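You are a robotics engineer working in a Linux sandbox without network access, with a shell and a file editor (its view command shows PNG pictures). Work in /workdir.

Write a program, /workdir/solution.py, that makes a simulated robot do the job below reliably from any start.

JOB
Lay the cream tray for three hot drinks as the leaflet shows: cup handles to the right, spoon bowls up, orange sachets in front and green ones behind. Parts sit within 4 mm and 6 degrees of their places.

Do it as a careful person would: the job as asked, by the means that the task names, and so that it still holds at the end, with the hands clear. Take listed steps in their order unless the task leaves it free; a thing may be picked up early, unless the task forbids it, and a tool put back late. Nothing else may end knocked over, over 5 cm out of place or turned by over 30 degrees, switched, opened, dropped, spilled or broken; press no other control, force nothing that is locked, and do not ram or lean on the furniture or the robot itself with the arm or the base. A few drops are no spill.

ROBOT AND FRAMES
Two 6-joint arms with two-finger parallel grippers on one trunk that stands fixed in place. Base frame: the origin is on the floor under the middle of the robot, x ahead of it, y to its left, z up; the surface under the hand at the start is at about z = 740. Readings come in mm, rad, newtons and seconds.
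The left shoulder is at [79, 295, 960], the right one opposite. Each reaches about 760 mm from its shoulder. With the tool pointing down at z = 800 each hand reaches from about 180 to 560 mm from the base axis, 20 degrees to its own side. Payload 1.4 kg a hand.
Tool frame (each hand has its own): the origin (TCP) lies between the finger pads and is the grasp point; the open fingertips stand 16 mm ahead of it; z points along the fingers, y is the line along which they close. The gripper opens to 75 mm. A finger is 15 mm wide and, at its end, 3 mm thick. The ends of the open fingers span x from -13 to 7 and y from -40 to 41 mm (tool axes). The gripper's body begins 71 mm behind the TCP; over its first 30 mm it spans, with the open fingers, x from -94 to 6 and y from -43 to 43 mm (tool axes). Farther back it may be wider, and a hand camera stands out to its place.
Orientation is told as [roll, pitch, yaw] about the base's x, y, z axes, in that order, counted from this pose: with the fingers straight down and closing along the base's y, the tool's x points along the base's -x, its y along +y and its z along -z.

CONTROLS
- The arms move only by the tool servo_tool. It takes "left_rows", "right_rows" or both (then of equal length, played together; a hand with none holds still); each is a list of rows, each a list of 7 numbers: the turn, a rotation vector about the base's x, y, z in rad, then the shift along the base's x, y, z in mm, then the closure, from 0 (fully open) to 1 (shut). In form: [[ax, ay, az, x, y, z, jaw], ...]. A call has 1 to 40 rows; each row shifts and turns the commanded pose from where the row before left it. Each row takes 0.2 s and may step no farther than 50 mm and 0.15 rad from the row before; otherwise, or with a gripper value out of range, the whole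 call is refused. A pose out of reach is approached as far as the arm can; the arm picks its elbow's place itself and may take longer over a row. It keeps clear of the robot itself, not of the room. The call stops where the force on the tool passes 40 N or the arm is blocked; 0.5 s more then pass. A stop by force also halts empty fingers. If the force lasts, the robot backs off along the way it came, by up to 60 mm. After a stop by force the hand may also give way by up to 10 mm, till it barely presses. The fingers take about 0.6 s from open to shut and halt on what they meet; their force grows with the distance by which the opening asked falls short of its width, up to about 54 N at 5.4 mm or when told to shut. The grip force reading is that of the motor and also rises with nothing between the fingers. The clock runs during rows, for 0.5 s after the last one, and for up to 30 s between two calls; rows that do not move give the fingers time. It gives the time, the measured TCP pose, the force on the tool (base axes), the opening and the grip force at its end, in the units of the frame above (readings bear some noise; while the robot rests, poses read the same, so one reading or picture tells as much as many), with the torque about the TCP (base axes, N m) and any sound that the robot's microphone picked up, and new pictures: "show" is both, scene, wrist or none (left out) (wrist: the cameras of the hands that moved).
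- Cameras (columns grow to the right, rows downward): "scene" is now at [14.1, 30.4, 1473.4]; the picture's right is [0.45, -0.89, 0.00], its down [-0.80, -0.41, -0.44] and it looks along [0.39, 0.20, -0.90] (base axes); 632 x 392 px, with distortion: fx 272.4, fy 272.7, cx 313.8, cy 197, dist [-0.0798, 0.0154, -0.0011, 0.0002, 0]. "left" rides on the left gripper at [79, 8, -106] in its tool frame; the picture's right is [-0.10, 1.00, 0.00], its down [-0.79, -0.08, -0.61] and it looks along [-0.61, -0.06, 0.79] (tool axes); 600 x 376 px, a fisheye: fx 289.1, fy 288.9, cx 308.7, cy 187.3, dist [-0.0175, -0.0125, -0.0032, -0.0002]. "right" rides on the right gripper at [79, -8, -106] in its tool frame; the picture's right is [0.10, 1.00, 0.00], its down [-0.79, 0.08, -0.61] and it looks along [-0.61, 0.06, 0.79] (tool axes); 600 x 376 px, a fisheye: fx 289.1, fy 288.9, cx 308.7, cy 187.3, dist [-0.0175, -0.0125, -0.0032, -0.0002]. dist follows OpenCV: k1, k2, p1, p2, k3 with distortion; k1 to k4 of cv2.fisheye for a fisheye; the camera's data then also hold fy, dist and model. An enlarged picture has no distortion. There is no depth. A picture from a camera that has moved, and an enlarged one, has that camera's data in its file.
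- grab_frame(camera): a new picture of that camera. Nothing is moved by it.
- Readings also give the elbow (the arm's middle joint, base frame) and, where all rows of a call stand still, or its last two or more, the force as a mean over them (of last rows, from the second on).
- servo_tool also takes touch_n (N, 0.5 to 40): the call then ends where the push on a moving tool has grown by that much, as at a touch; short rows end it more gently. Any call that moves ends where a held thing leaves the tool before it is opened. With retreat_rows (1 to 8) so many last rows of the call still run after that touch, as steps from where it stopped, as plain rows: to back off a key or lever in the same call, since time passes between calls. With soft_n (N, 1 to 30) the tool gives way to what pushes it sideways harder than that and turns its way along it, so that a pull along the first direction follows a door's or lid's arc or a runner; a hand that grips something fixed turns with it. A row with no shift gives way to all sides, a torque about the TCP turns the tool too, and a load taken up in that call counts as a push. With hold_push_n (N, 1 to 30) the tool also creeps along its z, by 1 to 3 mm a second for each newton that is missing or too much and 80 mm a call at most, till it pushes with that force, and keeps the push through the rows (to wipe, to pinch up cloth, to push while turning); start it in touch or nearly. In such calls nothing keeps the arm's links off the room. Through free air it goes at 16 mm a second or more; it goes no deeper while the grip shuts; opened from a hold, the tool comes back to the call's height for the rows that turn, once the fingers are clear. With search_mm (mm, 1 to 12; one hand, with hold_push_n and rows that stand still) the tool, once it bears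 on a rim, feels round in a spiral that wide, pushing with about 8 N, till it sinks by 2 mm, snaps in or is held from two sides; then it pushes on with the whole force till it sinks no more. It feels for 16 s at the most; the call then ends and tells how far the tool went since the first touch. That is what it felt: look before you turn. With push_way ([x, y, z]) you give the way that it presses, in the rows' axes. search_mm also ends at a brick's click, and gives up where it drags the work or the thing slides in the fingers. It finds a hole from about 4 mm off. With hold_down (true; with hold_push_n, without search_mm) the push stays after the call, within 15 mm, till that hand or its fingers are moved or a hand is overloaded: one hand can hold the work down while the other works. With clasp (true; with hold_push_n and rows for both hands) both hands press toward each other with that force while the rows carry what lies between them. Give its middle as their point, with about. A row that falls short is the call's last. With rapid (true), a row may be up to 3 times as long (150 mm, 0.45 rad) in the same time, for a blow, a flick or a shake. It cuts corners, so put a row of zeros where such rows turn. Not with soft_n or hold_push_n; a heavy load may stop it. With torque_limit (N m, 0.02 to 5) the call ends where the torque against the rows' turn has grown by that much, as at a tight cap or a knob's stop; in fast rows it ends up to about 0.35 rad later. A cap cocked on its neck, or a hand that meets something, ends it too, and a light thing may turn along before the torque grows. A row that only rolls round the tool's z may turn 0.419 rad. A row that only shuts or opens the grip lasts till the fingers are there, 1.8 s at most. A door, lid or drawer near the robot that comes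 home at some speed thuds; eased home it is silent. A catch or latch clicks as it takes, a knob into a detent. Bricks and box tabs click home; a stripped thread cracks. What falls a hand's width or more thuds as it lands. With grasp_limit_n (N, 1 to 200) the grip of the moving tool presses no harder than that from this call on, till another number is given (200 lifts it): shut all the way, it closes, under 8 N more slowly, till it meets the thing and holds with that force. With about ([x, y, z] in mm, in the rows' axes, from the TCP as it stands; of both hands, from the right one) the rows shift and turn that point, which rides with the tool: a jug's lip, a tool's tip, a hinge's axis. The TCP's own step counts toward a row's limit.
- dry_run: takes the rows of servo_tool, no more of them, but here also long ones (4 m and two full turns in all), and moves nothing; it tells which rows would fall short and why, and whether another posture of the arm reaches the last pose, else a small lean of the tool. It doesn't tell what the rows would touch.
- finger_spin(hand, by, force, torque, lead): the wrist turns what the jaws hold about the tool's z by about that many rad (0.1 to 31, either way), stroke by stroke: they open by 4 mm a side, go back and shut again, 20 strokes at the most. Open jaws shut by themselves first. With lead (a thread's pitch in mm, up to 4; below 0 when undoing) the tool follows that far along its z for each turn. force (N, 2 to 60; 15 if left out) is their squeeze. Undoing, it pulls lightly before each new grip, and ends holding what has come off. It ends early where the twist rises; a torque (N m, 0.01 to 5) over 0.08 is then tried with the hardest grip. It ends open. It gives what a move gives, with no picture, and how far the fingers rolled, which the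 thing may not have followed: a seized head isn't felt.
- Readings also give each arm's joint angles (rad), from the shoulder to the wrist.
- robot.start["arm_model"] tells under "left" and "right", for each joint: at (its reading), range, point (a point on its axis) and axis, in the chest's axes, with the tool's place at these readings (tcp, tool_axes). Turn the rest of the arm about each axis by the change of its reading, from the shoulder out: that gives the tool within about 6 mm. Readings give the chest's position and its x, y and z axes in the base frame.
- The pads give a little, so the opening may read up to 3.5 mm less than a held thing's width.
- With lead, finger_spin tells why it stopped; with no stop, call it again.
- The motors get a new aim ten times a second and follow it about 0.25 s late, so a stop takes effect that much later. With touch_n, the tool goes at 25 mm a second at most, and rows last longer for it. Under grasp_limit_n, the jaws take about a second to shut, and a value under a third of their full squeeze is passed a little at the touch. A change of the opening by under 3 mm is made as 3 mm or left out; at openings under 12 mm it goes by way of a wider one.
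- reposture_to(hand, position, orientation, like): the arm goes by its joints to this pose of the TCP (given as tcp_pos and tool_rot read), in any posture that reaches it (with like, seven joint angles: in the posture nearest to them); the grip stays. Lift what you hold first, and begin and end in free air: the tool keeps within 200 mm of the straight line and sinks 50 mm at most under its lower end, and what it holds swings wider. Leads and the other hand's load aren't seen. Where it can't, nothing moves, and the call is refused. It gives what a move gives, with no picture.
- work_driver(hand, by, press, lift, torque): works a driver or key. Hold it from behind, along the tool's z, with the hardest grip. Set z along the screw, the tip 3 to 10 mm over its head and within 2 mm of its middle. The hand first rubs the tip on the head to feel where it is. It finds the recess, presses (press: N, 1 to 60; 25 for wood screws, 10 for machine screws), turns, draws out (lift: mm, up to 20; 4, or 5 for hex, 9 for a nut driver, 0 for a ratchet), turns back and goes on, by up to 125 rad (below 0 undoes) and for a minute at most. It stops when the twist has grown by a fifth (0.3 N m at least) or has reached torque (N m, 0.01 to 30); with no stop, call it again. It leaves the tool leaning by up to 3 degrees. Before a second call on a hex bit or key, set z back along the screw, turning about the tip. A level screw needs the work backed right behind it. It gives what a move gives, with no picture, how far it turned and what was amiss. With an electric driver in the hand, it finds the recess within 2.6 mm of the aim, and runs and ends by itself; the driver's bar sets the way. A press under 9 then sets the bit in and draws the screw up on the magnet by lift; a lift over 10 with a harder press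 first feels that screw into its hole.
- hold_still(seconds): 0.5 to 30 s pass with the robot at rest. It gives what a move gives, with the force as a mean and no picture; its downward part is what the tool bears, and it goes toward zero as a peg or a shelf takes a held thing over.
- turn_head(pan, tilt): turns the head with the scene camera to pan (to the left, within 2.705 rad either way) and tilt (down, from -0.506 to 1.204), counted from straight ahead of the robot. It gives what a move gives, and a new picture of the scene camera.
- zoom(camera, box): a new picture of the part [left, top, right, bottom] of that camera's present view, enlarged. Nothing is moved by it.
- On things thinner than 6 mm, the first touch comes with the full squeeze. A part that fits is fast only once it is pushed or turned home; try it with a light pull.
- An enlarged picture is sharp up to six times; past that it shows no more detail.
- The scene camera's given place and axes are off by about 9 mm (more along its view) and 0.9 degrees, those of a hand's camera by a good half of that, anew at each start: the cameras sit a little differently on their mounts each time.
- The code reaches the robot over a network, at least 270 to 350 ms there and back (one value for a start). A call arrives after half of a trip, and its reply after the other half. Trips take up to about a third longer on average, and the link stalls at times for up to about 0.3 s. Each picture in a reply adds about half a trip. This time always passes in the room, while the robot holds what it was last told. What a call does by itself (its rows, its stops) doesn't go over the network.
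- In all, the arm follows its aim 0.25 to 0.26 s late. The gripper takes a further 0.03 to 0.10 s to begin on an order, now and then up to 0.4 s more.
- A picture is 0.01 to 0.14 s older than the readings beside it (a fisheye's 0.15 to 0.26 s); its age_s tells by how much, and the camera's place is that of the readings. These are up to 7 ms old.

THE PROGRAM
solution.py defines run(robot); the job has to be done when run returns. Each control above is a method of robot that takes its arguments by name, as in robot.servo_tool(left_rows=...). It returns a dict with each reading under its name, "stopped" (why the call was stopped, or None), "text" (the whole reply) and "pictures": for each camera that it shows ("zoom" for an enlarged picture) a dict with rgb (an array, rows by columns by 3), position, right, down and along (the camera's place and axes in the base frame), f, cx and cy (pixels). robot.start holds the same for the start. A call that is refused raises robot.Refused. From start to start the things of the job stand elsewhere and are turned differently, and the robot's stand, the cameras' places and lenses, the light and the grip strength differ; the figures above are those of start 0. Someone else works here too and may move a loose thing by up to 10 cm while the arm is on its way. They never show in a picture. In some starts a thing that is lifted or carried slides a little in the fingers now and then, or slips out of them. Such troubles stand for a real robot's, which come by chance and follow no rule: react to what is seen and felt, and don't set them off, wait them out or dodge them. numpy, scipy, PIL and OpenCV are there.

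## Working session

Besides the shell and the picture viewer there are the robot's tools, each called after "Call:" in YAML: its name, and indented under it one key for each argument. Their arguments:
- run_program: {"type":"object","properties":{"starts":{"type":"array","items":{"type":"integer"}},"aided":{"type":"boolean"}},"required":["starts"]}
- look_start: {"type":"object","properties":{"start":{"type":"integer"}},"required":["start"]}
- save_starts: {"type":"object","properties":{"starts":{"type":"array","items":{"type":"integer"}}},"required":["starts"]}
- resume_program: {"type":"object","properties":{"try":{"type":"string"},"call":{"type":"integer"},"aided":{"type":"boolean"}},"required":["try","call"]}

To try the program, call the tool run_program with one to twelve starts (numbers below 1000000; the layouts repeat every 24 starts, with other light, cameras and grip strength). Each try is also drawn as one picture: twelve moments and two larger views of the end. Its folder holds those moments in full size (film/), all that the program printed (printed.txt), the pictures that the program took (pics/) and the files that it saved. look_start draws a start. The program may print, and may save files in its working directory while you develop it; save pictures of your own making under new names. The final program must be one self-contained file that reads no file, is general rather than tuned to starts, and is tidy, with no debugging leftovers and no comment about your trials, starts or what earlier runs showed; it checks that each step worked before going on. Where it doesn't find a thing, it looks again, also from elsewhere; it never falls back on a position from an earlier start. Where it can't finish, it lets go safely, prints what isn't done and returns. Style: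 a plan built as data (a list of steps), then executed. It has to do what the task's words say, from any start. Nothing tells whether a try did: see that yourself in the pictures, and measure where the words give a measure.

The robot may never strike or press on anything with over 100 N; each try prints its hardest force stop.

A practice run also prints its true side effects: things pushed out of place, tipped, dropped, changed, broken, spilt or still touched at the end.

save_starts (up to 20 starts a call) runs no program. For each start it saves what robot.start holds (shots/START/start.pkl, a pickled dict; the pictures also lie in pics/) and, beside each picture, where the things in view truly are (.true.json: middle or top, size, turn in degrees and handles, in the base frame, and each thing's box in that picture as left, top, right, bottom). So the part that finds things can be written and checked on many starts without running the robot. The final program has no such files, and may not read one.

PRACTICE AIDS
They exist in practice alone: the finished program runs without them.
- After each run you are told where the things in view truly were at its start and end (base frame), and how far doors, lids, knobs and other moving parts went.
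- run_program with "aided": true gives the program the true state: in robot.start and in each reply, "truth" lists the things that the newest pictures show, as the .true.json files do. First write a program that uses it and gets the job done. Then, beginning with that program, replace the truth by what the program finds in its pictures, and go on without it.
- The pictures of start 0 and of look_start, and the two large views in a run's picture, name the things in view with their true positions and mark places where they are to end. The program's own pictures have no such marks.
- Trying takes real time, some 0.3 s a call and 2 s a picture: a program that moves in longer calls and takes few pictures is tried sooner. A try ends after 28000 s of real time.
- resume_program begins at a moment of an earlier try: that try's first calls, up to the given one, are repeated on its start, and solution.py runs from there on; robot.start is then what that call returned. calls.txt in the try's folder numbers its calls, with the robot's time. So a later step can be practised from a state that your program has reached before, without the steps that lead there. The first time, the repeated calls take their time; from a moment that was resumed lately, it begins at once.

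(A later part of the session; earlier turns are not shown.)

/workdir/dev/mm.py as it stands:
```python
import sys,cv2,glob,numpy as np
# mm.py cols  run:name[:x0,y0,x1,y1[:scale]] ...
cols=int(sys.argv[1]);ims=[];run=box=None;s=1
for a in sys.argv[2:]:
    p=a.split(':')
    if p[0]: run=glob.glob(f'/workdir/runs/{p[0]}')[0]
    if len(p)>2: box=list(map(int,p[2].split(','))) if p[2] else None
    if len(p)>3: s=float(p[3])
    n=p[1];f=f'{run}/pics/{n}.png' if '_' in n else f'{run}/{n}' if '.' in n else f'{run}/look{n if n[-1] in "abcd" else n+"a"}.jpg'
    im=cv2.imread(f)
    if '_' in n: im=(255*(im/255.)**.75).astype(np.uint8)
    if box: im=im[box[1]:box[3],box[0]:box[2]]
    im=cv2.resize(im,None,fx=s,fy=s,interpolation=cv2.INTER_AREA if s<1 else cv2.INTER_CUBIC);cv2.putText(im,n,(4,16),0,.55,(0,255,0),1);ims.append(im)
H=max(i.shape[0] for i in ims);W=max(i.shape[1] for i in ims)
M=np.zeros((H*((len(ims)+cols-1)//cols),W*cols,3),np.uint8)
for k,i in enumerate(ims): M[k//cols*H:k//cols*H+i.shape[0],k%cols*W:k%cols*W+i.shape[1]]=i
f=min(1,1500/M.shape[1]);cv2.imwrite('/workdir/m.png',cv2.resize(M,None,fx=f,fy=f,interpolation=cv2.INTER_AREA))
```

```bash
cd /workdir; cat dev/q3.py; python3 dev/q3.py 043_start211 76 121
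```

```text
exec(open('/workdir/dev/l2.py').read().split("if __name__")[0])
run=sys.argv[1];W=loadrun(run);F=np.load(f'/workdir/runs/{run}/forces.npy')
for r in F:
    if int(sys.argv[2])<=r[0]<=int(sys.argv[3]):
        a=W.arms[int(1-r[1])];q=np.delete(r[2:9],2)
        a.q=q;a.reading=a.chain.tool(q);a.update()
        print(int(r[0]),a.tool[:3,3],a.tool[:3,2],q,r[9:])
76 [544.8  223.87 912.79] [ 0.23 -0.65 -0.73] [ 0.    0.65  1.33  0.91  0.88 -1.54] [ 1.6 -0.3  0.2]
79 [548.3  226.2  874.61] [ 0.18 -0.65 -0.73] [-0.01  0.74  1.3   0.9   0.87 -1.55] [-2.2 -0.3 -0.1]
80 [552.58 225.24 870.17] [ 0.19 -0.65 -0.73] [-0.    0.76  1.29  0.89  0.87 -1.55] [-3.3  0.  -0.4]
81 [549.93 225.23 865.88] [ 0.18 -0.65 -0.73] [-0.    0.77  1.3   0.89  0.87 -1.55] [ 0.6 -0.2 -0.3]
82 [550.6  225.24 861.22] [ 0.18 -0.65 -0.74] [-0.    0.78  1.3   0.88  0.87 -1.56] [-0.5 -1.1  0. ]
83 [550.6  225.24 861.22] [ 0.18 -0.65 -0.74] [-0.    0.78  1.3   0.88  0.87 -1.56] [ 0.2 -0.5 -0.9]
85 [550.57 224.94 858.63] [ 0.17 -0.66 -0.73] [-0.    0.79  1.29  0.88  0.87 -1.55] [-2.6 -0.1 -0.1]
86 [552.02 224.95 856.67] [ 0.18 -0.66 -0.73] [-0.    0.79  1.3   0.87  0.87 -1.55] [ 0.2  0.4 -0.1]
87 [551.81 224.95 855.71] [ 0.17 -0.66 -0.73] [-0.    0.79  1.3   0.87  0.87 -1.55] [1.2 0.4 0.8]
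88 [551.37 224.44 856.09] [ 0.17 -0.66 -0.73] [-0.    0.79  1.3   0.87  0.87 -1.55] [1.6 0.7 0.3]
89 [550.94 224.44 855.31] [ 0.17 -0.66 -0.73] [-0.    0.79  1.3   0.87  0.87 -1.55] [ 2.   0.4 -0.4]
90 [550.61 224.94 850.66] [ 0.17 -0.66 -0.74] [-0.    0.8   1.3   0.86  0.87 -1.55] [-1.5  0.1  0.5]
91 [555.2  224.48 846.17] [ 0.15 -0.66 -0.74] [-0.    0.84  1.24  0.9   0.87 -1.55] [-3.7 -0.8  0.7]
92 [556.22 225.   840.7 ] [ 0.14 -0.66 -0.74] [-0.    0.87  1.2   0.94  0.87 -1.55] [-0.4 -0.4  0. ]
93 [557.86 225.02 834.87] [ 0.11 -0.66 -0.75] [-0.    0.92  1.13  0.99  0.87 -1.55] [-3.5  0.1 -0.2]
94 [560.12 225.04 829.08] [ 0.09 -0.66 -0.75] [-0.    0.97  1.06  1.04  0.87 -1.56] [-2.7 -0.8  0. ]
95 [562.25 223.98 826.18] [ 0.07 -0.66 -0.75] [-0.    1.02  0.98  1.1   0.86 -1.55] [-3.1 -0.4  2.1]
96 [562.21 225.   825.92] [ 0.07 -0.66 -0.75] [-0.01  1.02  0.98  1.1   0.86 -1.56] [-0.5 -0.1  2.4]
97 [560.63 222.96 825.17] [ 0.07 -0.68 -0.73] [-0.01  1.01  1.    1.09  0.84 -1.56] [2.8 1.6 5.9]
98 [560.49 225.19 825.05] [ 0.07 -0.68 -0.73] [-0.01  1.01  1.    1.09  0.84 -1.56] [1.8 0.4 5.5]
99 [561.03 225.91 825.49] [ 0.07 -0.68 -0.73] [-0.01  1.01  1.    1.09  0.84 -1.57] [-0.6 -1.3  4.1]
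100 [561.26 225.87 823.6 ] [ 0.05 -0.68 -0.73] [-0.02  1.04  0.95  1.14  0.83 -1.58] [-3.9 -0.6  6.1]
101 [561.8  225.88 824.12] [ 0.06 -0.68 -0.73] [-0.02  1.04  0.95  1.14  0.83 -1.58] [-3.3 -0.8  5.2]
102 [558.84 228.68 827.77] [ 0.11 -0.68 -0.73] [-0.02  0.94  1.13  0.99  0.84 -1.59] [ 2.5 -1.4  0.2]
103 [550.12 233.8  842.13] [ 0.14 -0.66 -0.74] [-0.02  0.85  1.25  0.93  0.86 -1.59] [ 3.4 -0.1 -0.8]
104 [545.26 230.07 855.27] [ 0.15 -0.66 -0.74] [-0.02  0.8   1.28  0.92  0.86 -1.58] [ 2.1 -0.5 -0.2]
105 [549.96 227.17 867.96] [ 0.17 -0.66 -0.73] [-0.01  0.78  1.27  0.92  0.86 -1.58] [ 0.6  1.3 -1.7]
106 [548.86 222.72 875.09] [ 0.18 -0.66 -0.73] [ 0.    0.75  1.29  0.9   0.87 -1.54] [ 1.   0.9 -0.6]
107 [549.95 224.72 873.23] [ 0.18 -0.65 -0.73] [-0.    0.76  1.29  0.9   0.87 -1.54] [-2.4  0.2  0.9]
108 [550.89 225.23 867.25] [ 0.18 -0.65 -0.73] [-0.    0.76  1.3   0.88  0.87 -1.55] [-0.2  0.2  0.9]
109 [552.24 224.75 860.45] [ 0.18 -0.65 -0.73] [-0.    0.79  1.29  0.88  0.87 -1.55] [-3.2 -1.6  0.6]
110 [552.24 224.75 860.45] [ 0.18 -0.65 -0.73] [-0.    0.79  1.29  0.88  0.87 -1.55] [-2.1 -0.1  0.6]
112 [545.12 223.69 859.23] [ 0.18 -0.52 -0.83] [ 0.06  0.74  1.33  0.87  1.05 -1.5 ] [-0.9 -0.7 -1.8]
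113 [549.59 223.77 863.64] [ 0.2  -0.52 -0.83] [ 0.06  0.74  1.31  0.87  1.05 -1.5 ] [-1.5 -0.4  0.7]
114 [546.38 223.95 860.34] [ 0.19 -0.52 -0.83] [ 0.06  0.74  1.32  0.87  1.05 -1.5 ] [-0.2 -0.7  0. ]
115 [547.1  223.41 858.25] [ 0.18 -0.52 -0.83] [ 0.06  0.75  1.31  0.87  1.05 -1.49] [-2.3  0.6 -0.1]
116 [552.61 222.   852.69] [ 0.17 -0.53 -0.83] [ 0.06  0.8   1.25  0.9   1.03 -1.49] [-3.1 -0.5  2.7]
117 [554.27 218.43 848.62] [ 0.15 -0.54 -0.83] [ 0.06  0.83  1.2   0.94  1.02 -1.49] [-4.4 -1.   2.4]
118 [554.14 216.43 842.92] [ 0.12 -0.56 -0.82] [ 0.05  0.87  1.15  0.98  0.99 -1.5 ] [-3.5 -3.6  4.3]
119 [555.86 215.41 839.07] [ 0.09 -0.58 -0.81] [ 0.05  0.92  1.09  1.03  0.97 -1.51] [-3.5 -5.6  6. ]
120 [555.86 215.41 839.07] [ 0.09 -0.58 -0.81] [ 0.05  0.92  1.09  1.03  0.97 -1.51] [-3.5 -4.   5.8]
121 [548.95 228.15 845.05] [ 0.13 -0.57 -0.81] [ 0.03  0.83  1.22  0.95  0.98 -1.54] [ 3.5 -2.8  2.9]
```

```bash
cd /workdir; grep -h -A6 "^route .* sachet" runs/04[0-3]_start*/log.txt >/dev/null; for d in runs/04[0-3]_start* runs/03[5-9]_start*; do awk -v d=$(basename $d) '/^=====/{cur=$2" "$3} /at rim/{rim=$0} /lower 0/{ if (cur ~ /sachet/) print d, cur, $0}' $d/log.txt; done | cut -c1-150 | awk '{print}' | python3 -c "
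import sys,re
import numpy as np
rows=[]
for l in sys.stdin:
    m=re.findall(r'\[([^\]]*)\]',l)
    a=np.array(m[0].split(),float); f=np.array(m[1].split(),float)
    rows.append((l.strip(),a,f))
print(len(rows))
for l,a,f in rows:
    if np.hypot(*a[:2])>1.5 or a[2]<-1.5: print(l)
"
```

```text
191
041_start182 green sachet   lower 0 [ 0.7  1.4 -1.0  0.6 -0.1  0.2] [-1.0  0.9  2.5]
042_start202 green sachet   lower 0 [ 0.2  1.6 -0.3  0.7 -0.4  0.1] [0.9 0.1 2.7]
042_start205 orange sachet   lower 0 [-0.5  1.2 -2.0 -1.1  1.1  0.4] [-2.8 -2.3  0.5]
042_start205 purple sachet   lower 0 [ 1.0  2.1 -1.8  0.5 -0.6 -0.3] [0.0 0.2 3.5]
042_start205 purple sachet   lower 0 [-0.1  0.9 -1.8 -0.4  0.9  0.1] [-2.5  0.6  4.2]
042_start205 orange sachet   lower 0 [-0.1  1.5 -1.3  0.6 -0.6 -0.2] [0.2 0.1 2.6]
043_start211 green sachet   lower 0 [-0.2  3.6 -3.6  2.4  1.8  0.3] [-3.3 -0.8  5.2]
043_start211 green sachet   lower 0 [ -0.5  16.7 -14.0   4.6   4.2   1.0] [-3.5 -4.0  5.8]
043_start211 green sachet   lower 0 [-2.5  9.0 -7.8  3.9  2.6  0.6] [-1.9 -1.7  4.1]
043_start211 green sachet   lower 0 [-2.5 -0.7  1.8  0.6  1.3 -0.3] [-1.4  0.3  0.6]
043_start211 green sachet   lower 0 [ 2.8 -1.5  0.1  0.4  1.0  0.2] [-2.2 -0.1  3.8]
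043_start211 green sachet   lower 0 [-0.3  1.4 -1.6  0.5  1.6 -0.1] [-3.3 -1.3  3.2]
043_start214 orange sachet   lower 0 [0.3 1.7 0.0 0.5 0.4 0.2] [-0.6  0.6  2.2]
043_start214 green sachet   lower 0 [ 1.7  1.1 -0.3  0.6 -1.4 -0.2] [0.9 0.8 1.1]
035_start109 purple sachet   lower 0 [-0.3  1.6 -0.5 -0.6  1.6  0.7] [-2.3 -1.6  0.0]
035_start109 green sachet   lower 0 [ 0.7  2.2 -0.7  1.4  1.2  0.4] [-2.4  0.1  3.2]
035_start109 green sachet   lower 0 [-0.5  0.7 -1.7 -0.3  1.8  0.2] [-2.8 -0.1  0.7]
035_start124 orange sachet   lower 0 [-0.7  1.9 -0.6  0.6 -0.6  0.2] [0.0 0.7 2.6]
035_start124 orange sachet   lower 0 [ 0.3  1.5 -0.9  0.9 -1.2 -0.2] [-0.7  0.5  3.4]
035_start128 orange sachet   lower 0 [-1.3  1.2 -0.6  1.0  0.4  0.1] [-1.2  0.5  4.0]
035_start128 green sachet   lower 0 [ -0.7  -0.0 -29.6   1.3   0.0   0.3] [-0.2  3.6  6.9]
035_start143 green sachet   lower 0 [ 0.6  1.4 -1.3  0.8 -0.6  0.2] [ 0.7 -0.1  5.1]
035_start143 purple sachet   lower 0 [-0.6  1.9 -1.9  3.3  1.8 -0.1] [-1.2 -1.6  3.1]
035_start145 orange sachet   lower 0 [-1.2  1.7 -0.7  0.9  1.7 -0.2] [-2.0 -0.1  3.8]
036_start104 purple sachet   lower 0 [-0.1  1.5 -0.1  1.1 -0.4  0.0] [-1.8  0.3  2.3]
036_start104 orange sachet   lower 0 [-0.4  1.6 -0.2  0.9 -0.3  0.1] [-0.3  1.1  2.7]
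036_start109 green sachet   lower 0 [ 0.2  2.6 -0.3  1.0 -0.6  0.4] [-0.9  0.8  2.0]
036_start109 orange sachet   lower 0 [-0.8 -1.5 -0.6 -0.8  0.9  0.2] [1.1 0.0 3.5]
036_start109 orange sachet   lower 0 [ 0.2  1.5 -0.8  1.1 -0.9 -0.4] [-1.7  0.7  2.8]
036_start124 green sachet   lower 0 [ 1.1 -0.0 -2.8 -0.2  1.2  0.3] [ 1.0 -0.9 -0.4]
036_start124 orange sachet   lower 0 [-0.5  1.8 -1.3  0.9 -0.7 -0.0] [-0.2  0.6  3.4]
036_start124 purple sachet   lower 0 [ 0.2  1.9 -0.7  1.0 -0.5  0.1] [-3.7 -1.9  2.9]
036_start145 purple sachet   lower 0 [ 0.6  1.5 -0.6  0.8 -0.4  0.1] [-1.7  0.1  3.2]
036_start145 orange sachet   lower 0 [ 0.1  1.6 -0.5  0.6 -0.5 -0.1] [-1.5 -0.3  2.4]
037_start133 purple sachet   lower 0 [-1.1 -1.3 -2.0 -1.9  1.0  0.2] [-2.8 -1.5  3.2]
037_start136 purple sachet   lower 0 [0.5 2.2 0.4 0.7 0.2 0.0] [1.6 1.0 2.9]
037_start139 green sachet   lower 0 [-1.0  0.6 -2.3  0.5  2.6  0.5] [-1.9  0.1 -0.5]
037_start139 orange sachet   lower 0 [-1.1  1.1 -0.5  0.8  2.5  0.1] [-1.9 -0.4  3.6]
```

```bash
cd /workdir; sed -n 95,254p src/c_view.py; cat dev/l1.py; cat dev/l2.py | head -60
```

```text
    if kind == WHITE:
        return np.mean((strength < 0.06) & (light > 0.2), -1)
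    if kind == BLACK:
        return np.mean((strength < 0.06) & (light < 0.33), -1)
    return np.mean((strength > 0.05) & (chroma @ unit(HUES[kind]) > 0.85 * strength), -1)


@dataclass
class Edges:
    """Points on a model's edges, with their tangents, outward directions, kinds and weights."""
    at: np.ndarray
    along: np.ndarray
    out: np.ndarray
    kind: np.ndarray
    weight: np.ndarray

    @staticmethod
    def of(at, along, out, kind, weight=1.0):
        n = len(at)
        return Edges(at, np.broadcast_to(along, (n, 3)), np.broadcast_to(out, (n, 3)),
                     np.broadcast_to(kind, n), np.broadcast_to(weight, n).astype(float))

    @staticmethod
    def join(parts):
        return Edges(*(np.concatenate([getattr(p, name) for p in parts]) for name in Edges.__annotations__))

    def __len__(self):
        return len(self.at)

    def __getitem__(self, chosen):
        return Edges(*(getattr(self, name)[chosen] for name in Edges.__annotations__))

    def thinned(self, count):
        return self[np.linspace(0, len(self) - 1, min(count, len(self))).astype(int)]

    def moved(self, T):
        R = T[:3, :3].T
        return Edges(apply(T, self.at), self.along @ R, self.out @ R, self.kind, self.weight)


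def edge_pixels(view, edges):
    """Pixels and outward unit normals of edges given in the base frame."""
    uv = view.pixels(edges.at)
    tangent = unit(view.pixels(edges.at + 0.3 * edges.along) - uv)
    normal = tangent[:, ::-1] * [1, -1]
    side = ((view.pixels(edges.at + 0.3 * edges.out) - uv) * normal).sum(1)
    return uv, normal * np.where(side < 0, -1, 1)[:, None]


def edge_strength(inner, outer, kind):
    """How well the colours (edges, samples, 3) on the two sides suit each kind of edge; 0.1 is a plain one."""
    light_in, light_out = inner.sum(-1) + 30, outer.sum(-1) + 30
    hue, kind = HUES[kind][:, None], kind[:, None]
    tint = (inner * hue).sum(-1) / light_in - (outer * hue).sum(-1) / light_out
    rise = (light_out - light_in) / (light_in + light_out)
    change = np.abs(outer - inner).sum(-1) / (light_in + light_out)
    return np.select([(kind == ANY) | (kind == WHITE), (kind == DARK) | (kind == BLACK), kind == BRIGHT],
                     [change, rise, -rise], tint + 0.2 * change)


def find_edges(view, uv, normal, kind, reach):
    """Offset along each normal of the likeliest edge within reach (pixels), and its strength."""
    step = 0.5
    count = int(np.ceil(reach / step)) + 3
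    offsets = np.arange(-count, count + 1) * step
    line = uv[:, None] + offsets[:, None] * normal[:, None]
    across = normal[:, None, ::-1] * [1, -1]
    profile = sum(view.sample(line + s * across) for s in (-1.5, -.5, .5, 1.5)) / 4
    strength = edge_strength(profile[:, :-4], profile[:, 4:], kind)
    slope = np.linalg.norm(profile[:, 4:] - profile[:, :-4], axis=-1)
    offsets = offsets[2:-2]
    peak = (slope[:, 1:-1] >= slope[:, :-2]) & (slope[:, 1:-1] > slope[:, 2:])
    merit = np.sqrt(np.maximum(strength[:, 1:-1], 0)) * peak * np.exp(-0.5 * (offsets[1:-1] / reach) ** 2)
    best = merit.argmax(1) + 1
    rows = np.arange(len(uv))
    a, b, c = slope[rows, best - 1], slope[rows, best], slope[rows, best + 1]
    fine = np.clip(0.5 * (a - c) / np.minimum(a - 2 * b + c, -1e-6), -.5, .5)
    return offsets[best] + fine * step, np.where(merit.max(1) > 0, strength[rows, best], 0)


def edge_merit(view, uv, normal, kind, blur):
    """How well edges would suit the picture at the pixels (edges, trials, 2): a change across and none along."""
    merit = np.zeros(uv.shape[:2])
    for k in np.unique(kind):
        g, n = view.sample(uv[kind == k], view.gradient(k, blur)), normal[kind == k, None]
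        across = g[..., 0] * n[..., 0] + g[..., 1] * n[..., 1]
        along = g[..., 0] * n[..., 1] - g[..., 1] * n[..., 0]
        merit[kind == k] = (np.abs(across) if k in (ANY, WHITE) else across) - 0.8 * np.abs(along)
    return merit


def best_shift(view, edges, reach, blur=1.2):
    """The shift in the picture, within reach (pixels), that brings the edges best onto the picture's; and its merit."""
    edges = edges.thinned(200)
    uv, normal = edge_pixels(view, edges)
    axis = np.arange(-reach, reach + 0.1, 1.25 * blur)
    shifts = np.stack(np.meshgrid(axis, axis), -1).reshape(-1, 2)
    at = uv[:, None] + shifts
    merit = edges.weight @ (edge_merit(view, at, normal, edges.kind, blur) * view.shows(at, 0)) / edges.weight.sum()
    best = (merit * (1 - 0.15 * (shifts ** 2).sum(1) / reach ** 2)).argmax()
    return shifts[best], merit[best]


@dataclass(eq=False)
class Fit:
    x: np.ndarray
    covariance: np.ndarray
    tally: dict

    def seen(self, thing):
        """How many edge points of the thing should be in view."""
        return self.tally[thing][1]

    def support(self, thing):
        """The share of them that the pictures bear out."""
        return self.tally[thing][0] / max(self.seen(thing), 10)


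NEAR, WIDE, VERY_WIDE = (4, 2.5, 1.5), (9, 6, 4, 2.5, 1.5), (14, 12, 9, 6, 4, 2.5, 1.5)


def fit_edges(pairs, outline, assume, prior, reaches, start=None):
    """Find the parameters for which the things' outlines lie on the edges in the views.

    `pairs` are (view, thing); `outline(view, thing)` gives the visible edges in the thing's frame; `assume(x)` sets
    the poses of views and things for parameters x, whose prior has zero mean and this covariance.
    """
    stiffness = np.linalg.inv(prior)
    x = np.zeros(len(prior)) if start is None else np.array(start, float)
    for reach in reaches:
        probes = []
        for step in 0.01 * np.eye(len(x)):
            assume(x + step)
            probes.append([inverse(view.pose) @ thing.pose for view, thing in pairs])
        assume(x)
        rows, gaps, weights, owners = [np.zeros((0, len(x)))], [[]], [[]], [[]]
        for i, (view, thing) in enumerate(pairs):
            edges = outline(view, thing)
            if len(edges):
                uv, normal = edge_pixels(view, edges.moved(thing.pose))
                gap, strength = find_edges(view, uv, normal, edges.kind, reach)
                moved = view.project(apply(np.array([probe[i] for probe in probes]), edges.at))
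                rows.append(((moved - uv) * normal).sum(-1).T / 0.01)
                gaps.append(gap)
                weights.append(edges.weight * np.clip((strength - 0.012) / 0.05, 0, 1))
                owners.append(np.full(len(edges), i))
        J, gap, weight, owner = np.vstack(rows), *map(np.concatenate, (gaps, weights, owners))
        dx = np.zeros(len(x))
        for scale in reach * np.array([1, .7, .5, .35, .35]):
            w = weight / (1 + ((gap - J @ dx) / scale) ** 2) ** 2 / (1.0 + 0.25 * reach) ** 2
            information = J.T @ (J * w[:, None]) + stiffness
            dx = np.linalg.solve(information, J.T @ (w * gap) - stiffness @ x)
        x = x + dx
    assume(x)
    good = (np.abs(gap - J @ dx) < 1.2) & (weight > 0.12)
    tally = {thing: np.zeros(2) for _, thing in pairs}
    for i, (_, thing) in enumerate(pairs):
        tally[thing] += good[owner == i].sum(), (owner == i).sum()
    return Fit(x, np.linalg.inv(information), tally)

exec(open('/workdir/dev/t4.py').read())
run='038_start152';W=load(run+'/survey.pkl',152%24);D=pickle.load(open(f'/workdir/runs/{run}/survey.pkl','rb'))
F=np.load(f'/workdir/runs/{run}/forces.npy');arm=W.arms[1];W.whites[arm]=D['whites']['right'];t=get(W,'yellow jar')
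print('jar',t.pose[:3,3],np.sqrt(np.diag(t.covariance)))
def note(*w):
    if w[0]=='look': print(w[4],w[2].x[:12].round(1),round(w[2].support(t),2),w[2].seen(t))
ims=[]
for call,p,z in ((137,168,169),(140,172,None),(146,179,None)):
    for r in F[(F[:,0]<=call)&(F[:,0]>getattr(arm,'n',133))&(F[:,1]==0)]:
        q=r[2:9];T=arm.chain.tool(np.delete(q,2))
        arm.read({'right_tool_rot':Rotation.from_matrix((T@inverse(DOWN))[:3,:3]).as_euler('xyz'),'right_tcp_pos':T[:3,3],'right_grip_width':18,'right_wrist_force':[0,0,0],'right_joint angles':q})
    arm.n=call
    C,J=arm.camera_belief();print('cam sd',np.sqrt(np.diag(J@arm.covariance@J.T)).round(2))
    v=View(pic(f'/workdir/runs/{run}/pics/{p}_right.png'),arm.tool@arm.mount,arm)
    ex=[View(pic(f'/workdir/runs/{run}/pics/{z}_zoom.png'),W.scene.pose)] if z else []
    others=[x for x in W.things if x not in (t,W.tray) and x.shape is not LEAFLET];h=sorted((x for x in others if norm(x.middle-t.middle)<170),key=lambda x:norm(x.middle-t.middle))[:5]
    print(W.look(arm,[t],h,ex,v),t.pose[:3,3])
    ims.append(draw(W,v,[t],3,crop=(t.middle,70)))
grid(ims,3)
exec(open('/workdir/dev/t4.py').read())
def handview(W,run,n,name='left'):
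    arm=W.arms[name=='right'];p=pic(f'/workdir/runs/{run}/pics/{n:03d}_{name}.png');C=View(p).pose;T=C@inverse(arm.drawn_mount)
    arm.q=arm.chain.joints(T);arm.reading=T;arm.width=16;arm.update();v=View(p,arm.tool@arm.mount,arm);W.look(arm,view=v)
    z=View(pic(f'/workdir/runs/{run}/pics/{n+1:03d}_zoom.png'),v.pose,arm);return z
def loadrun(run):
    W=load(run+'/end.pkl',int(run.split('start')[1])%24);D=pickle.load(open(f'/workdir/runs/{run}/end.pkl','rb'))
    for a in W.arms: W.whites[a]=D['whites'][a.name]
    return W
if __name__=='__main__':
    ims=[]
    for run,hv,hz,T0 in (('039_start170',(314,317),320,(477.2,264.9,755.9,None)),('039_start170',(328,331),335,None),('039_start170',(376,379),382,None),('039_start165',(248,252),255,None)):
        W=loadrun(run);t=[x for x in W.things if x.shape is SPOON and not x.support][0];t.lose()
        V=[handview(W,run,n) for n in hv];h=View(pic(f'/workdir/runs/{run}/pics/{hz:03d}_zoom.png'),W.scene.pose)
        for a in W.arms: a.q=PARKED[a.name];a.reading=a.chain.tool(a.q);a.update()
        r=h.rays([[h.width/2,h.height/2]])[0]@h.pose[:3,:3].T;c=h.pose[:3,3]+r*(756-h.pose[2,3])/r[2]
        t.put(upright(*c,100)@turn(Y,90)@shift(z=-61),FOUND);W.zoom=lambda *a:h
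        def note(*w):
            if w[0]=='measure': print(run,round(w[2].support(t),2),w[2].seen(t))
        t0=time.time();print('start',apply(inverse(W.tray.pose),t.middle));W.measure(t,V);T=inverse(W.tray.pose)@t.pose;print(apply(T,t.shape.middle),T[:3,2],T[:3,0],time.time()-t0)
        ims+=[cv2.resize(draw(W,v,[t],1),(330,330)) for v in (h,*V)]
    grid(ims,6)
```

```bash
cd /workdir; cp -r src src_bak_1045; sed -n 108,143p runs/043_start211/calls.txt | cut -c1-140; ls runs/043_start211/pics | sed -n 1,400p | grep png | awk -F_ '$1>=120 && $1<=185' | tr '\n' ' '; cat dev/t4.py | head -60; cat dev/tail.py
```

```text
108 227.2 s servo_tool
109 228.9 s servo_tool
110 230.0 s servo_tool
111 230.5 s zoom
112 234.2 s servo_tool
113 235.9 s servo_tool
114 237.4 s servo_tool
115 239.1 s servo_tool
116 241.0 s servo_tool
117 242.9 s servo_tool
118 244.8 s servo_tool
119 246.9 s servo_tool
120 248.0 s servo_tool
121 250.4 s servo_tool
122 252.1 s servo_tool
123 254.0 s servo_tool
124 255.7 s servo_tool
125 257.2 s servo_tool
126 258.9 s servo_tool
127 260.6 s servo_tool
128 261.7 s servo_tool
129 262.3 s zoom
130 264.4 s servo_tool
131 265.4 s servo_tool
132 267.2 s servo_tool
133 268.9 s servo_tool
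134 270.6 s servo_tool
135 272.3 s servo_tool
136 274.0 s servo_tool
137 274.4 s zoom
138 274.9 s zoom
139 277.4 s servo_tool
140 278.6 s servo_tool
141 279.1 s zoom
142 281.1 s servo_tool
143 282.2 s servo_tool
128_left.png 138_left.png 139_zoom.png 150_left.png 159_left.png 160_zoom.png 168_zoom.png 170_zoom.png 172_left.png 173_zoom.png 183_left.png 184_zoom.png 185_zoom.png exec(open('/workdir/dev/t2.py').read().split("if __na"+"me__")[0])
class Refused(Exception): pass
def job(s,W=None):
    W=W or world(s);W.robot.Refused=Refused;J=Job(W.robot,make_plan());J.world,J.arms,J.hands=W,W.arms,Hands(W);return J


import pickle, time, traceback, sys
np.set_printoptions(precision=1, suppress=True, linewidth=200, floatmode="fixed")
REC, DEV = [], dict(log=sys.stdout, truth={}, calls=0, clock=0, doubts=[], out=[], job=None, forces=[])
def say(*w): print(*[round(x, 2) if isinstance(x, float) else x for x in w], file=DEV["log"])
def fmt(v): return " ".join("%.1f" % x for x in v)
def short(t): return t.name[0] + t.name.split()[-1][:3]
def true_local(thing):
    """true pose of the thing's box centre in the true tray frame: x y z yaw tilt"""
    T = DEV["truth"].get("list") or []
    tr = [x for x in T if "tray" in x["name"]]
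    if not tr or not DEV["job"]: return ""
    F = inverse(upright(*tr[0]["centre"][:2], 749, tr[0]["yaw"] + 90)); mine = apply(inverse(DEV["job"].world.tray.pose), thing.middle)
    c = [x for x in T if thing.name in x["name"]]
    if not c: return ""
    x = min(c, key=lambda x: norm(apply(F, x["centre"]) - mine))
    return "TRUE " + fmt([*apply(F, x["centre"]), x["yaw"] - tr[0]["yaw"], x["tilt"]])
def believed(thing):
    T = inverse(DEV["job"].world.tray.pose) @ thing.pose
    return "mine " + fmt([*apply(T, thing.shape.middle), yaw_of(T), tilt_of(T)])
def note(*words):
    k = words[0]
    if k == "doubt":
        DEV["doubts"].append(words[1:]); return
    if DEV["doubts"]:
        say("doubts", *[f"{n[0]}{n.split()[-1][:3]} {q:.2f}/{s:.0f}" for n, q, s in DEV["doubts"] if q < 0.62]); DEV["doubts"].clear()
    if k == "look":
        _, arm, fit, things, n = words
        say(f"L{len(REC)+1:03d}{'!'*(n-1)} c{DEV['calls']} cam[{fmt(fit.x[:6])}]", *[f"{short(t)} {fit.support(t):.2f}/{fit.seen(t):.0f} [{fmt(d)}]" for t, d in zip(things, fit.x[6:].reshape(-1, 6))],
            *[f"tray {fit.support(t):.2f}/{fit.seen(t):.0f}" for t in fit.tally if t.name == "tray"])
    elif k == "job": DEV["job"] = words[1]
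    elif k == "end": dump(words[1], "end")
    elif k == "measure":
        _, t, fit = words; say(f"measure L{len(REC)+1:03d}", t.name, f"{fit.support(t):.2f}/{fit.seen(t):.0f}", believed(t), true_local(t))
    elif k == "inspect":
        for t in [words[1], *words[2]]: say(f"inspect L{len(REC):03d}", t.name, *words[3:], believed(t), true_local(t))
    elif k == "collect":
        J = DEV["job"]; n = DEV["n"] = DEV.get("n", 0) + 1; dump(J, f"c{n:02d}")
        pickle.dump(dict(views=[dict({a: b for a, b in v.__dict__.items() if a not in ("arm", "gradients", "rgb")}, rgb=v.rgb.astype(np.uint8), arm=v.arm and v.arm.name) for v in words[2]],
                         truth=DEV["truth"].get("list"), width=J.arms[0].width), open(f"v{n:02d}.pkl", "wb")); say("collect", n)
    elif k == "  turn":
        t = [t for t in DEV["job"].world.things if t.name == "holder"][0]; say(*words[:-1], believed(t), true_local(t))
    elif k == "placed":
        _, place, t = words; e = place.error(t); say("placed", t.name, "%.1f/%.1f" % e, believed(t), true_local(t)); DEV["out"].append("%s %.1f/%.1f" % (short(t), *e))
    elif k == "  lower":
        s = words[-1].support
        say(*words[:-1], *([believed(s), true_local(s)] if isinstance(s.shape, Holder) else []))
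    elif k == "=====":
        if len(REC) and not DEV.get("surveyed"): DEV["surveyed"] = 1; dump(DEV["job"], "survey")
        say(*words, "call", DEV["calls"], "clock", DEV["clock"], "cpu", round(time.process_time()))
    elif k.startswith("TROUBLE"):
        tb = traceback.extract_tb(words[1].__traceback__)
        say(k, repr(words[1]), "call", DEV["calls"], *[f"{f.name}:{f.lineno}" for f in tb]); DEV["out"].append(f"<{words[1]}>")
    elif k not in ("sighting", "purple", "green", "orange") or DEV.get("surveyed"):
        say(*words)
        if k in ("MOVED", "FOUND"): DEV["out"].append(f"<{k} {words[1]} {words[2] if k == 'FOUND' else ''}>")
def record(world, view, extra, loose, poses):
    old = [t.local for t in loose]
    for t, T in sorted(zip(loose, poses), key=lambda e: e[0].level): t.pose = T
    ims = []
    for v in [view, *extra]:
        im = np.ascontiguousarray((255 * (v.rgb[..., ::-1] / 255) ** .75).astype(np.uint8))
        im = cv2.resize(im, None, fx=1.5, fy=1.5, interpolation=cv2.INTER_CUBIC)
        for t in loose:
            e = world.outline(v, t)
            if len(e) == 0: continue
            uv, n = edge_pixels(v, e.moved(t.pose)); gap, st = find_edges(v, uv, n, e.kind, 1.5)
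            for u, g, k in zip(uv, gap, st):
                cv2.circle(im, tuple(np.round(((u + .5) * 1.5 - .5) * 16).astype(int)), 16, (255, 0, 255) if abs(g) < 1 and k > .02 else (0, 255, 255), -1, cv2.LINE_AA, 4)
        ims.append(im)
    for t, T in zip(loose, old): t.local = T
    REC.append(0)
    for k, im in enumerate(ims): cv2.imwrite(f"look{len(REC):03d}{'abcd'[k]}.jpg", im, [cv2.IMWRITE_JPEG_QUALITY, 88])
def dump(job, name):
    W = job.world; np.save("forces.npy", np.array(DEV["forces"]))
    if W.scene is None: return
    pickle.dump(dict(things=[(t.name, type(t.shape).__name__, t.colour, t.pose, t.covariance) for t in W.things], scene=W.scene.pose, whites={(k.name if k else None): v for k, v in W.whites.items()},
                     supports=[W.things.index(t.support) if t.support else None for t in W.things],
                     arms=[(a.errors, a.covariance, a.q) for a in W.arms]), open(name + ".pkl", "wb"))
class Spy:
    def __init__(self, robot): self.robot, self.start, self.Refused = robot, robot.start, robot.Refused
    def __getattr__(self, name):
        def call(**k):
            DEV["calls"] += 1
            for a in DEV["job"].arms if DEV["job"] and name == "servo_tool" and "DROP" in globals() else ():
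                rows = k.get(a.name + "_rows")
                if rows and a.held and len(rows) > 12 and a.name == globals().get("DROPARM", a.name):
                    kind = a.held.name.split()[-1]; DEV["carry", kind] = n = DEV.get(("carry", kind), 0) + 1
                    if n in DROP.get(kind, ()):
                        rng = np.random.default_rng(int(abs(self.start["left_tcp_pos"][0]) * 10) + n); i = int(rng.uniform(0, 1) * (len(rows) - 4)) + 1
                        k[a.name + "_rows"] = rows = rows[:i] + [[0.0] * 6 + [max(0.0, 1 - (a.width + 6) / 75)]] * 2 + [[0.0] * 6 + [1.0]] * 5
                        k[a.name + "_rows"] = rows[-40:]; say("INJECTED DROP", kind, i)
            r = getattr(self.robot, name)(**k)
            if r.get("truth") and any("tray" in x["name"] for x in r["truth"]): DEV["truth"]["list"] = r["truth"]
            DEV["clock"] = r.get("clock", DEV["clock"])
            for h in ("left", "right"):
                if name == "servo_tool" and h + "_rows" in k:
                    q = r[h + "_joint angles"]; DEV["forces"].append((DEV["calls"], h == "left", *q, *r[h + "_wrist_force"]))
            extra = [l for l in r.get("text", "").splitlines() if any(w in l.lower() for w in ("sound", "heard", "thud", "click"))]
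            if extra: say("  SOUND", DEV["calls"], *extra)
            return r
        return call
```

```bash
cd /workdir; ls runs/043_start211/pics | grep png | awk -F_ '$1>=95 && $1<=330' | tr '\n' ' '; echo; cat dev/t2.py | head -60; python3 dev/mm.py 3 043_start211:019a 043_start211:019b 043_start211:020a 043_start211:020b 043_start211:022b 043_start211:026b
```

```text
097_left.png 099_left.png 101_zoom.png 102_zoom.png 107_left.png 109_zoom.png 128_left.png 138_left.png 139_zoom.png 150_left.png 159_left.png 160_zoom.png 168_zoom.png 170_zoom.png 172_left.png 173_zoom.png 183_left.png 184_zoom.png 185_zoom.png 191_left.png 192_zoom.png 205_left.png 215_left.png 216_zoom.png 231_left.png 242_left.png 243_zoom.png 259_left.png 268_left.png 269_zoom.png 279_zoom.png 280_zoom.png 281_zoom.png 282_zoom.png 283_zoom.png 284_zoom.png 285_zoom.png 286_zoom.png 288_zoom.png 289_zoom.png 290_zoom.png 291_zoom.png 292_zoom.png 293_zoom.png 294_zoom.png 295_zoom.png 296_zoom.png 297_zoom.png 298_zoom.png 299_zoom.png 300_zoom.png 302_zoom.png 303_zoom.png 304_zoom.png 305_zoom.png 306_zoom.png 307_zoom.png 308_zoom.png 309_zoom.png 310_zoom.png 311_zoom.png 312_zoom.png 313_zoom.png 316_left.png 317_zoom.png 318_zoom.png 320_left.png 330_left.png 
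exec(open('/workdir/dev/lib.py').read())
def world(s):
    F=FakeScene(s);W=World(F,[Arm(F,'left'),Arm(F,'right')]);things,cam=pickle.load(open(f'/workdir/dev/cache/w{s}.pkl','rb'))
    W.scene=View(F.L['scene'],cam);SH={type(x).__name__:x for x in (TRAY,BOX,FULL_BOX,STAND,LEAFLET,SACHET,SPOON,HOLDER,JAR,LID,SAUCER,CUP)}
    for n,sh,c,T in things: t=Thing(n,SH[sh],c);t.put(T,(.8,.8,.5,.5,.5,1));W.things.append(t)
    W.tray=W.things[0];W.balance(W.scene);tr=F.truth[0];W.TT=W.tray.pose@inverse(upright(*tr['centre'][:2],749,tr['yaw']+90))
    if os.environ.get('TRUE'):
        M=inverse(W.TT)
        for t in W.things: t.pose=M@t.pose
    for t in W.things:
        if t.shape.flat: t.put(t.pose,(.8,.8,.2,.5,.5,1),get(W,'box' if t.shape is SACHET else 'stand'))
    return W
def load(path,s=0):
    D=pickle.load(open(glob.glob(f'/workdir/runs/{path}')[0],'rb'));F=FakeScene(s);W=World(F,[Arm(F,'left'),Arm(F,'right')]);W.scene=View(F.L['scene'],D['scene'])
    SH={type(x).__name__:x for x in (TRAY,BOX,FULL_BOX,STAND,LEAFLET,SACHET,SPOON,HOLDER,JAR,LID,SAUCER,CUP,FULL_HOLDER)}
    W.things=[Thing(n,SH[sh],c,T,C) for n,sh,c,T,C in D['things']];W.tray=W.things[0]
    for t,k in sorted(zip(W.things,D.get('supports',[])),key=lambda e:e[1] or 0):
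        if k is not None: T=t.pose;t.support=W.things[k];t.pose=T
    W.whites={None:D['whites'][None]}
    for a,(e,C,q) in zip(W.arms,D['arms']): a.errors,a.covariance,a.q=e,C,q;a.reading=a.chain.tool(q);a.update()
    return W
def get(W,n): return [t for t in W.things if n in t.name][0]
def true_pose(W,n,sh):
    x=[x for x in W.robot.truth if n in x['name']][0];return W.TT@upright(*x['centre'],x['yaw']+(90 if sh is HOLDER else 0))@shift(*-sh.middle-(12*X if sh is CUP else 0))
if __name__=='__main__':
    ims=[]
    W=world(4);t=get(W,'box');v=W.close_up(t);ims.append(draw(W,v,[t],1.4,crop=(t.middle,250)));ims.append(draw(W,v,[x for x in W.things if 'sachet' in x.name],1.4,crop=(t.middle,250)))
    t=get(W,'stand');v=W.close_up(t);ims.append(draw(W,v,[t]+[x for x in W.things if 'spoon' in x.name],1.5,crop=(t.middle+[0,0,30],250)))
    W=world(11);t=get(W,'red saucer');t.pose=true_pose(W,'red saucer',SAUCER);v=W.close_up(t);ims.append(draw(W,v,[t],1.7,crop=(t.middle,250)))
    t=get(W,'holder');t.pose=true_pose(W,'holder',HOLDER);v=W.close_up(t);ims.append(draw(W,v,[t],2,crop=(t.middle,250)))
    W=world(17);t=get(W,'holder');v=W.close_up(t);ims.append(draw(W,v,[t],2,crop=(t.middle,250)))
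    grid(ims,3)
```

View /workdir/m.png

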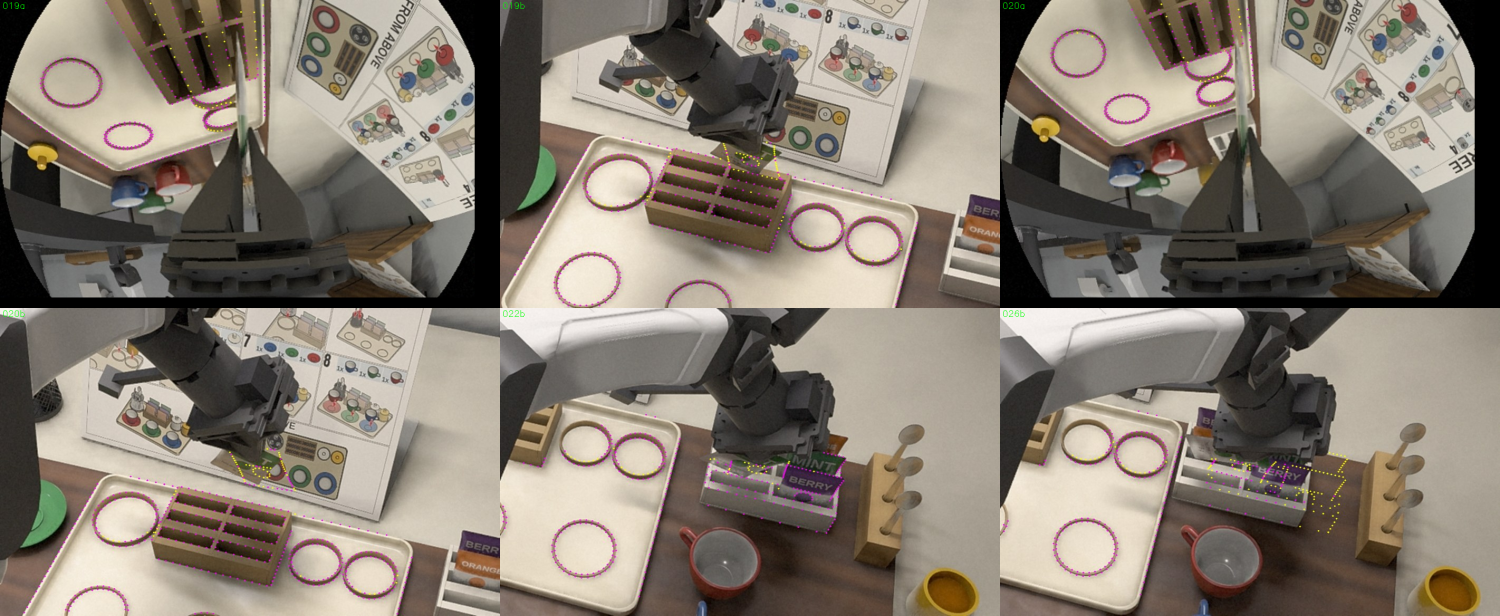

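```bash
cd /workdir; cat dev/lib.py | head -70; grep -n "def nudged" -A12 src/a_geom.py; grep -n "def lifted" -B22 -A16 src/f_plan.py | head -90
```

```text
import pickle,glob,os,sys,time
os.environ.setdefault('OMP_NUM_THREADS','1');os.environ.setdefault('OPENBLAS_NUM_THREADS','1')
for f in sorted(glob.glob('/workdir/src/*.py')): exec(compile(open(f).read(),f,'exec'))
exec(open('/workdir/dev/fake.py').read())
np.set_printoptions(precision=2,suppress=True,linewidth=170)
def draw(W,view,things,s=1.0,gamma=.7,crop=None):
    im=cv2.resize((255*(view.rgb[...,::-1]/255)**gamma).astype(np.uint8),None,fx=s,fy=s,interpolation=cv2.INTER_CUBIC)
    for t in things:
        e=W.outline(view,t)
        if len(e)==0: continue
        uv,n=edge_pixels(view,e.moved(t.pose));gap,st=find_edges(view,uv,n,e.kind,1.5)
        for u,g,k in zip(uv,gap,st): cv2.circle(im,tuple(np.round(((u+.5)*s-.5)*16).astype(int)),16,(255,0,255) if abs(g)<1 and k>.02 else (0,255,255),-1,cv2.LINE_AA,4)
    if crop is not None:
        c=(view.pixels(crop[0])*s).astype(int);r=crop[1];im=np.pad(im,((r,r),(r,r),(0,0)));c=np.clip(c,0,[im.shape[1]-2*r,im.shape[0]-2*r]);im=im[c[1]:c[1]+2*r,c[0]:c[0]+2*r]
    return im
def grid(ims,cols,out='/workdir/m.png'):
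    H=max(i.shape[0] for i in ims);W=max(i.shape[1] for i in ims)
    M=np.zeros((H*((len(ims)+cols-1)//cols),W*cols,3),np.uint8)
    for k,i in enumerate(ims): M[k//cols*H:k//cols*H+i.shape[0],k%cols*W:k%cols*W+i.shape[1]]=i
    cv2.imwrite(out,M)
import json
def pic(path):
    d=json.load(open(path[:-4]+'.json'));d['rgb']=cv2.imread(path)[...,::-1];return d
61:def nudged(T, delta):
62-    """T shifted by delta[:3] (mm) and turned about its own origin by delta[3:] (degrees), in outer axes."""
63-    return pose(T[:3, 3] + delta[:3], rotvec_matrix(np.asarray(delta[3:]) * DEG) @ T[:3, :3])
64-
65-
66-def difference(A, B):
67-    """The delta for which nudged(B, delta) is A."""
68-    return np.r_[A[:3, 3] - B[:3, 3], rotvec(A[:3, :3] @ B[:3, :3].T) / DEG]
69-
70-
71-def yaw_of(T):
72-    return np.arctan2(T[1, 0] - T[0, 1], T[0, 0] + T[1, 1]) / DEG
73-
101-
102-
103-def strain(q):
104-    """The cost of postures: it grows toward the joints' limits, at last steeply, and is endless beyond them."""
105-    slack = np.minimum(q - LIMITS[:, 0], LIMITS[:, 1] - q)
106-    cost = sum(weight * np.maximum(1 - slack / zone, 0) ** 2
107-               for weight, zone in ((2.5, [.3, .3, .45, .19, .6, .33]), (14, [.1, .1, .16, .07, .1, .07]))).sum(-1)
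108-    return np.where(slack.min(-1) > 0, cost, np.inf)
109-
110-
111-def crowding(gap):
112-    return np.where(gap > -1.5, (np.maximum(9 - gap, 0) / 3.2) ** 2 + 3 * np.maximum(2 - gap, 0) ** 2, np.inf)
113-
114-
115-def raised(tools, height):
116-    return shift(z=height) @ tools
117-
118-
119-def leaned(tools, pivots, degrees):
120-    return pose(pivots) @ turn(Y, -degrees) @ pose(-pivots) @ tools
121-
122-
123:def lifted(tools, foot, height, style):
124-    """The tools that have lifted a thing, in this style, off this point."""
125-    return raised(leaned(tools, foot, style.lean(height)), height)
126-
127-
128-def backed_off(way, tools, distance, style):
129-    """The tools moved back out of a grasp, in a direction that is given in their own axes."""
130-    return leaned(tools, apply(tools, FINGERTIP * Z), style.lean(distance) - style.lean()) + (
131-        tools @ pose(way * distance) - tools)
132-
133-
134-@cache
135-def beside(giver, grasp, taker, shape):
136-    """The cost of each of the taker's grasps beside the giver's hand, whose grasp is given as a tuple."""
137-    grasp = np.reshape(grasp, (4, 4))
138-    room = Room([], moved_spheres(grasp, padded_hand(giver, shape.clasp(grasp).gap)), -np.inf)
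139-    clasp = shape.clasp(shape.grasps)
```

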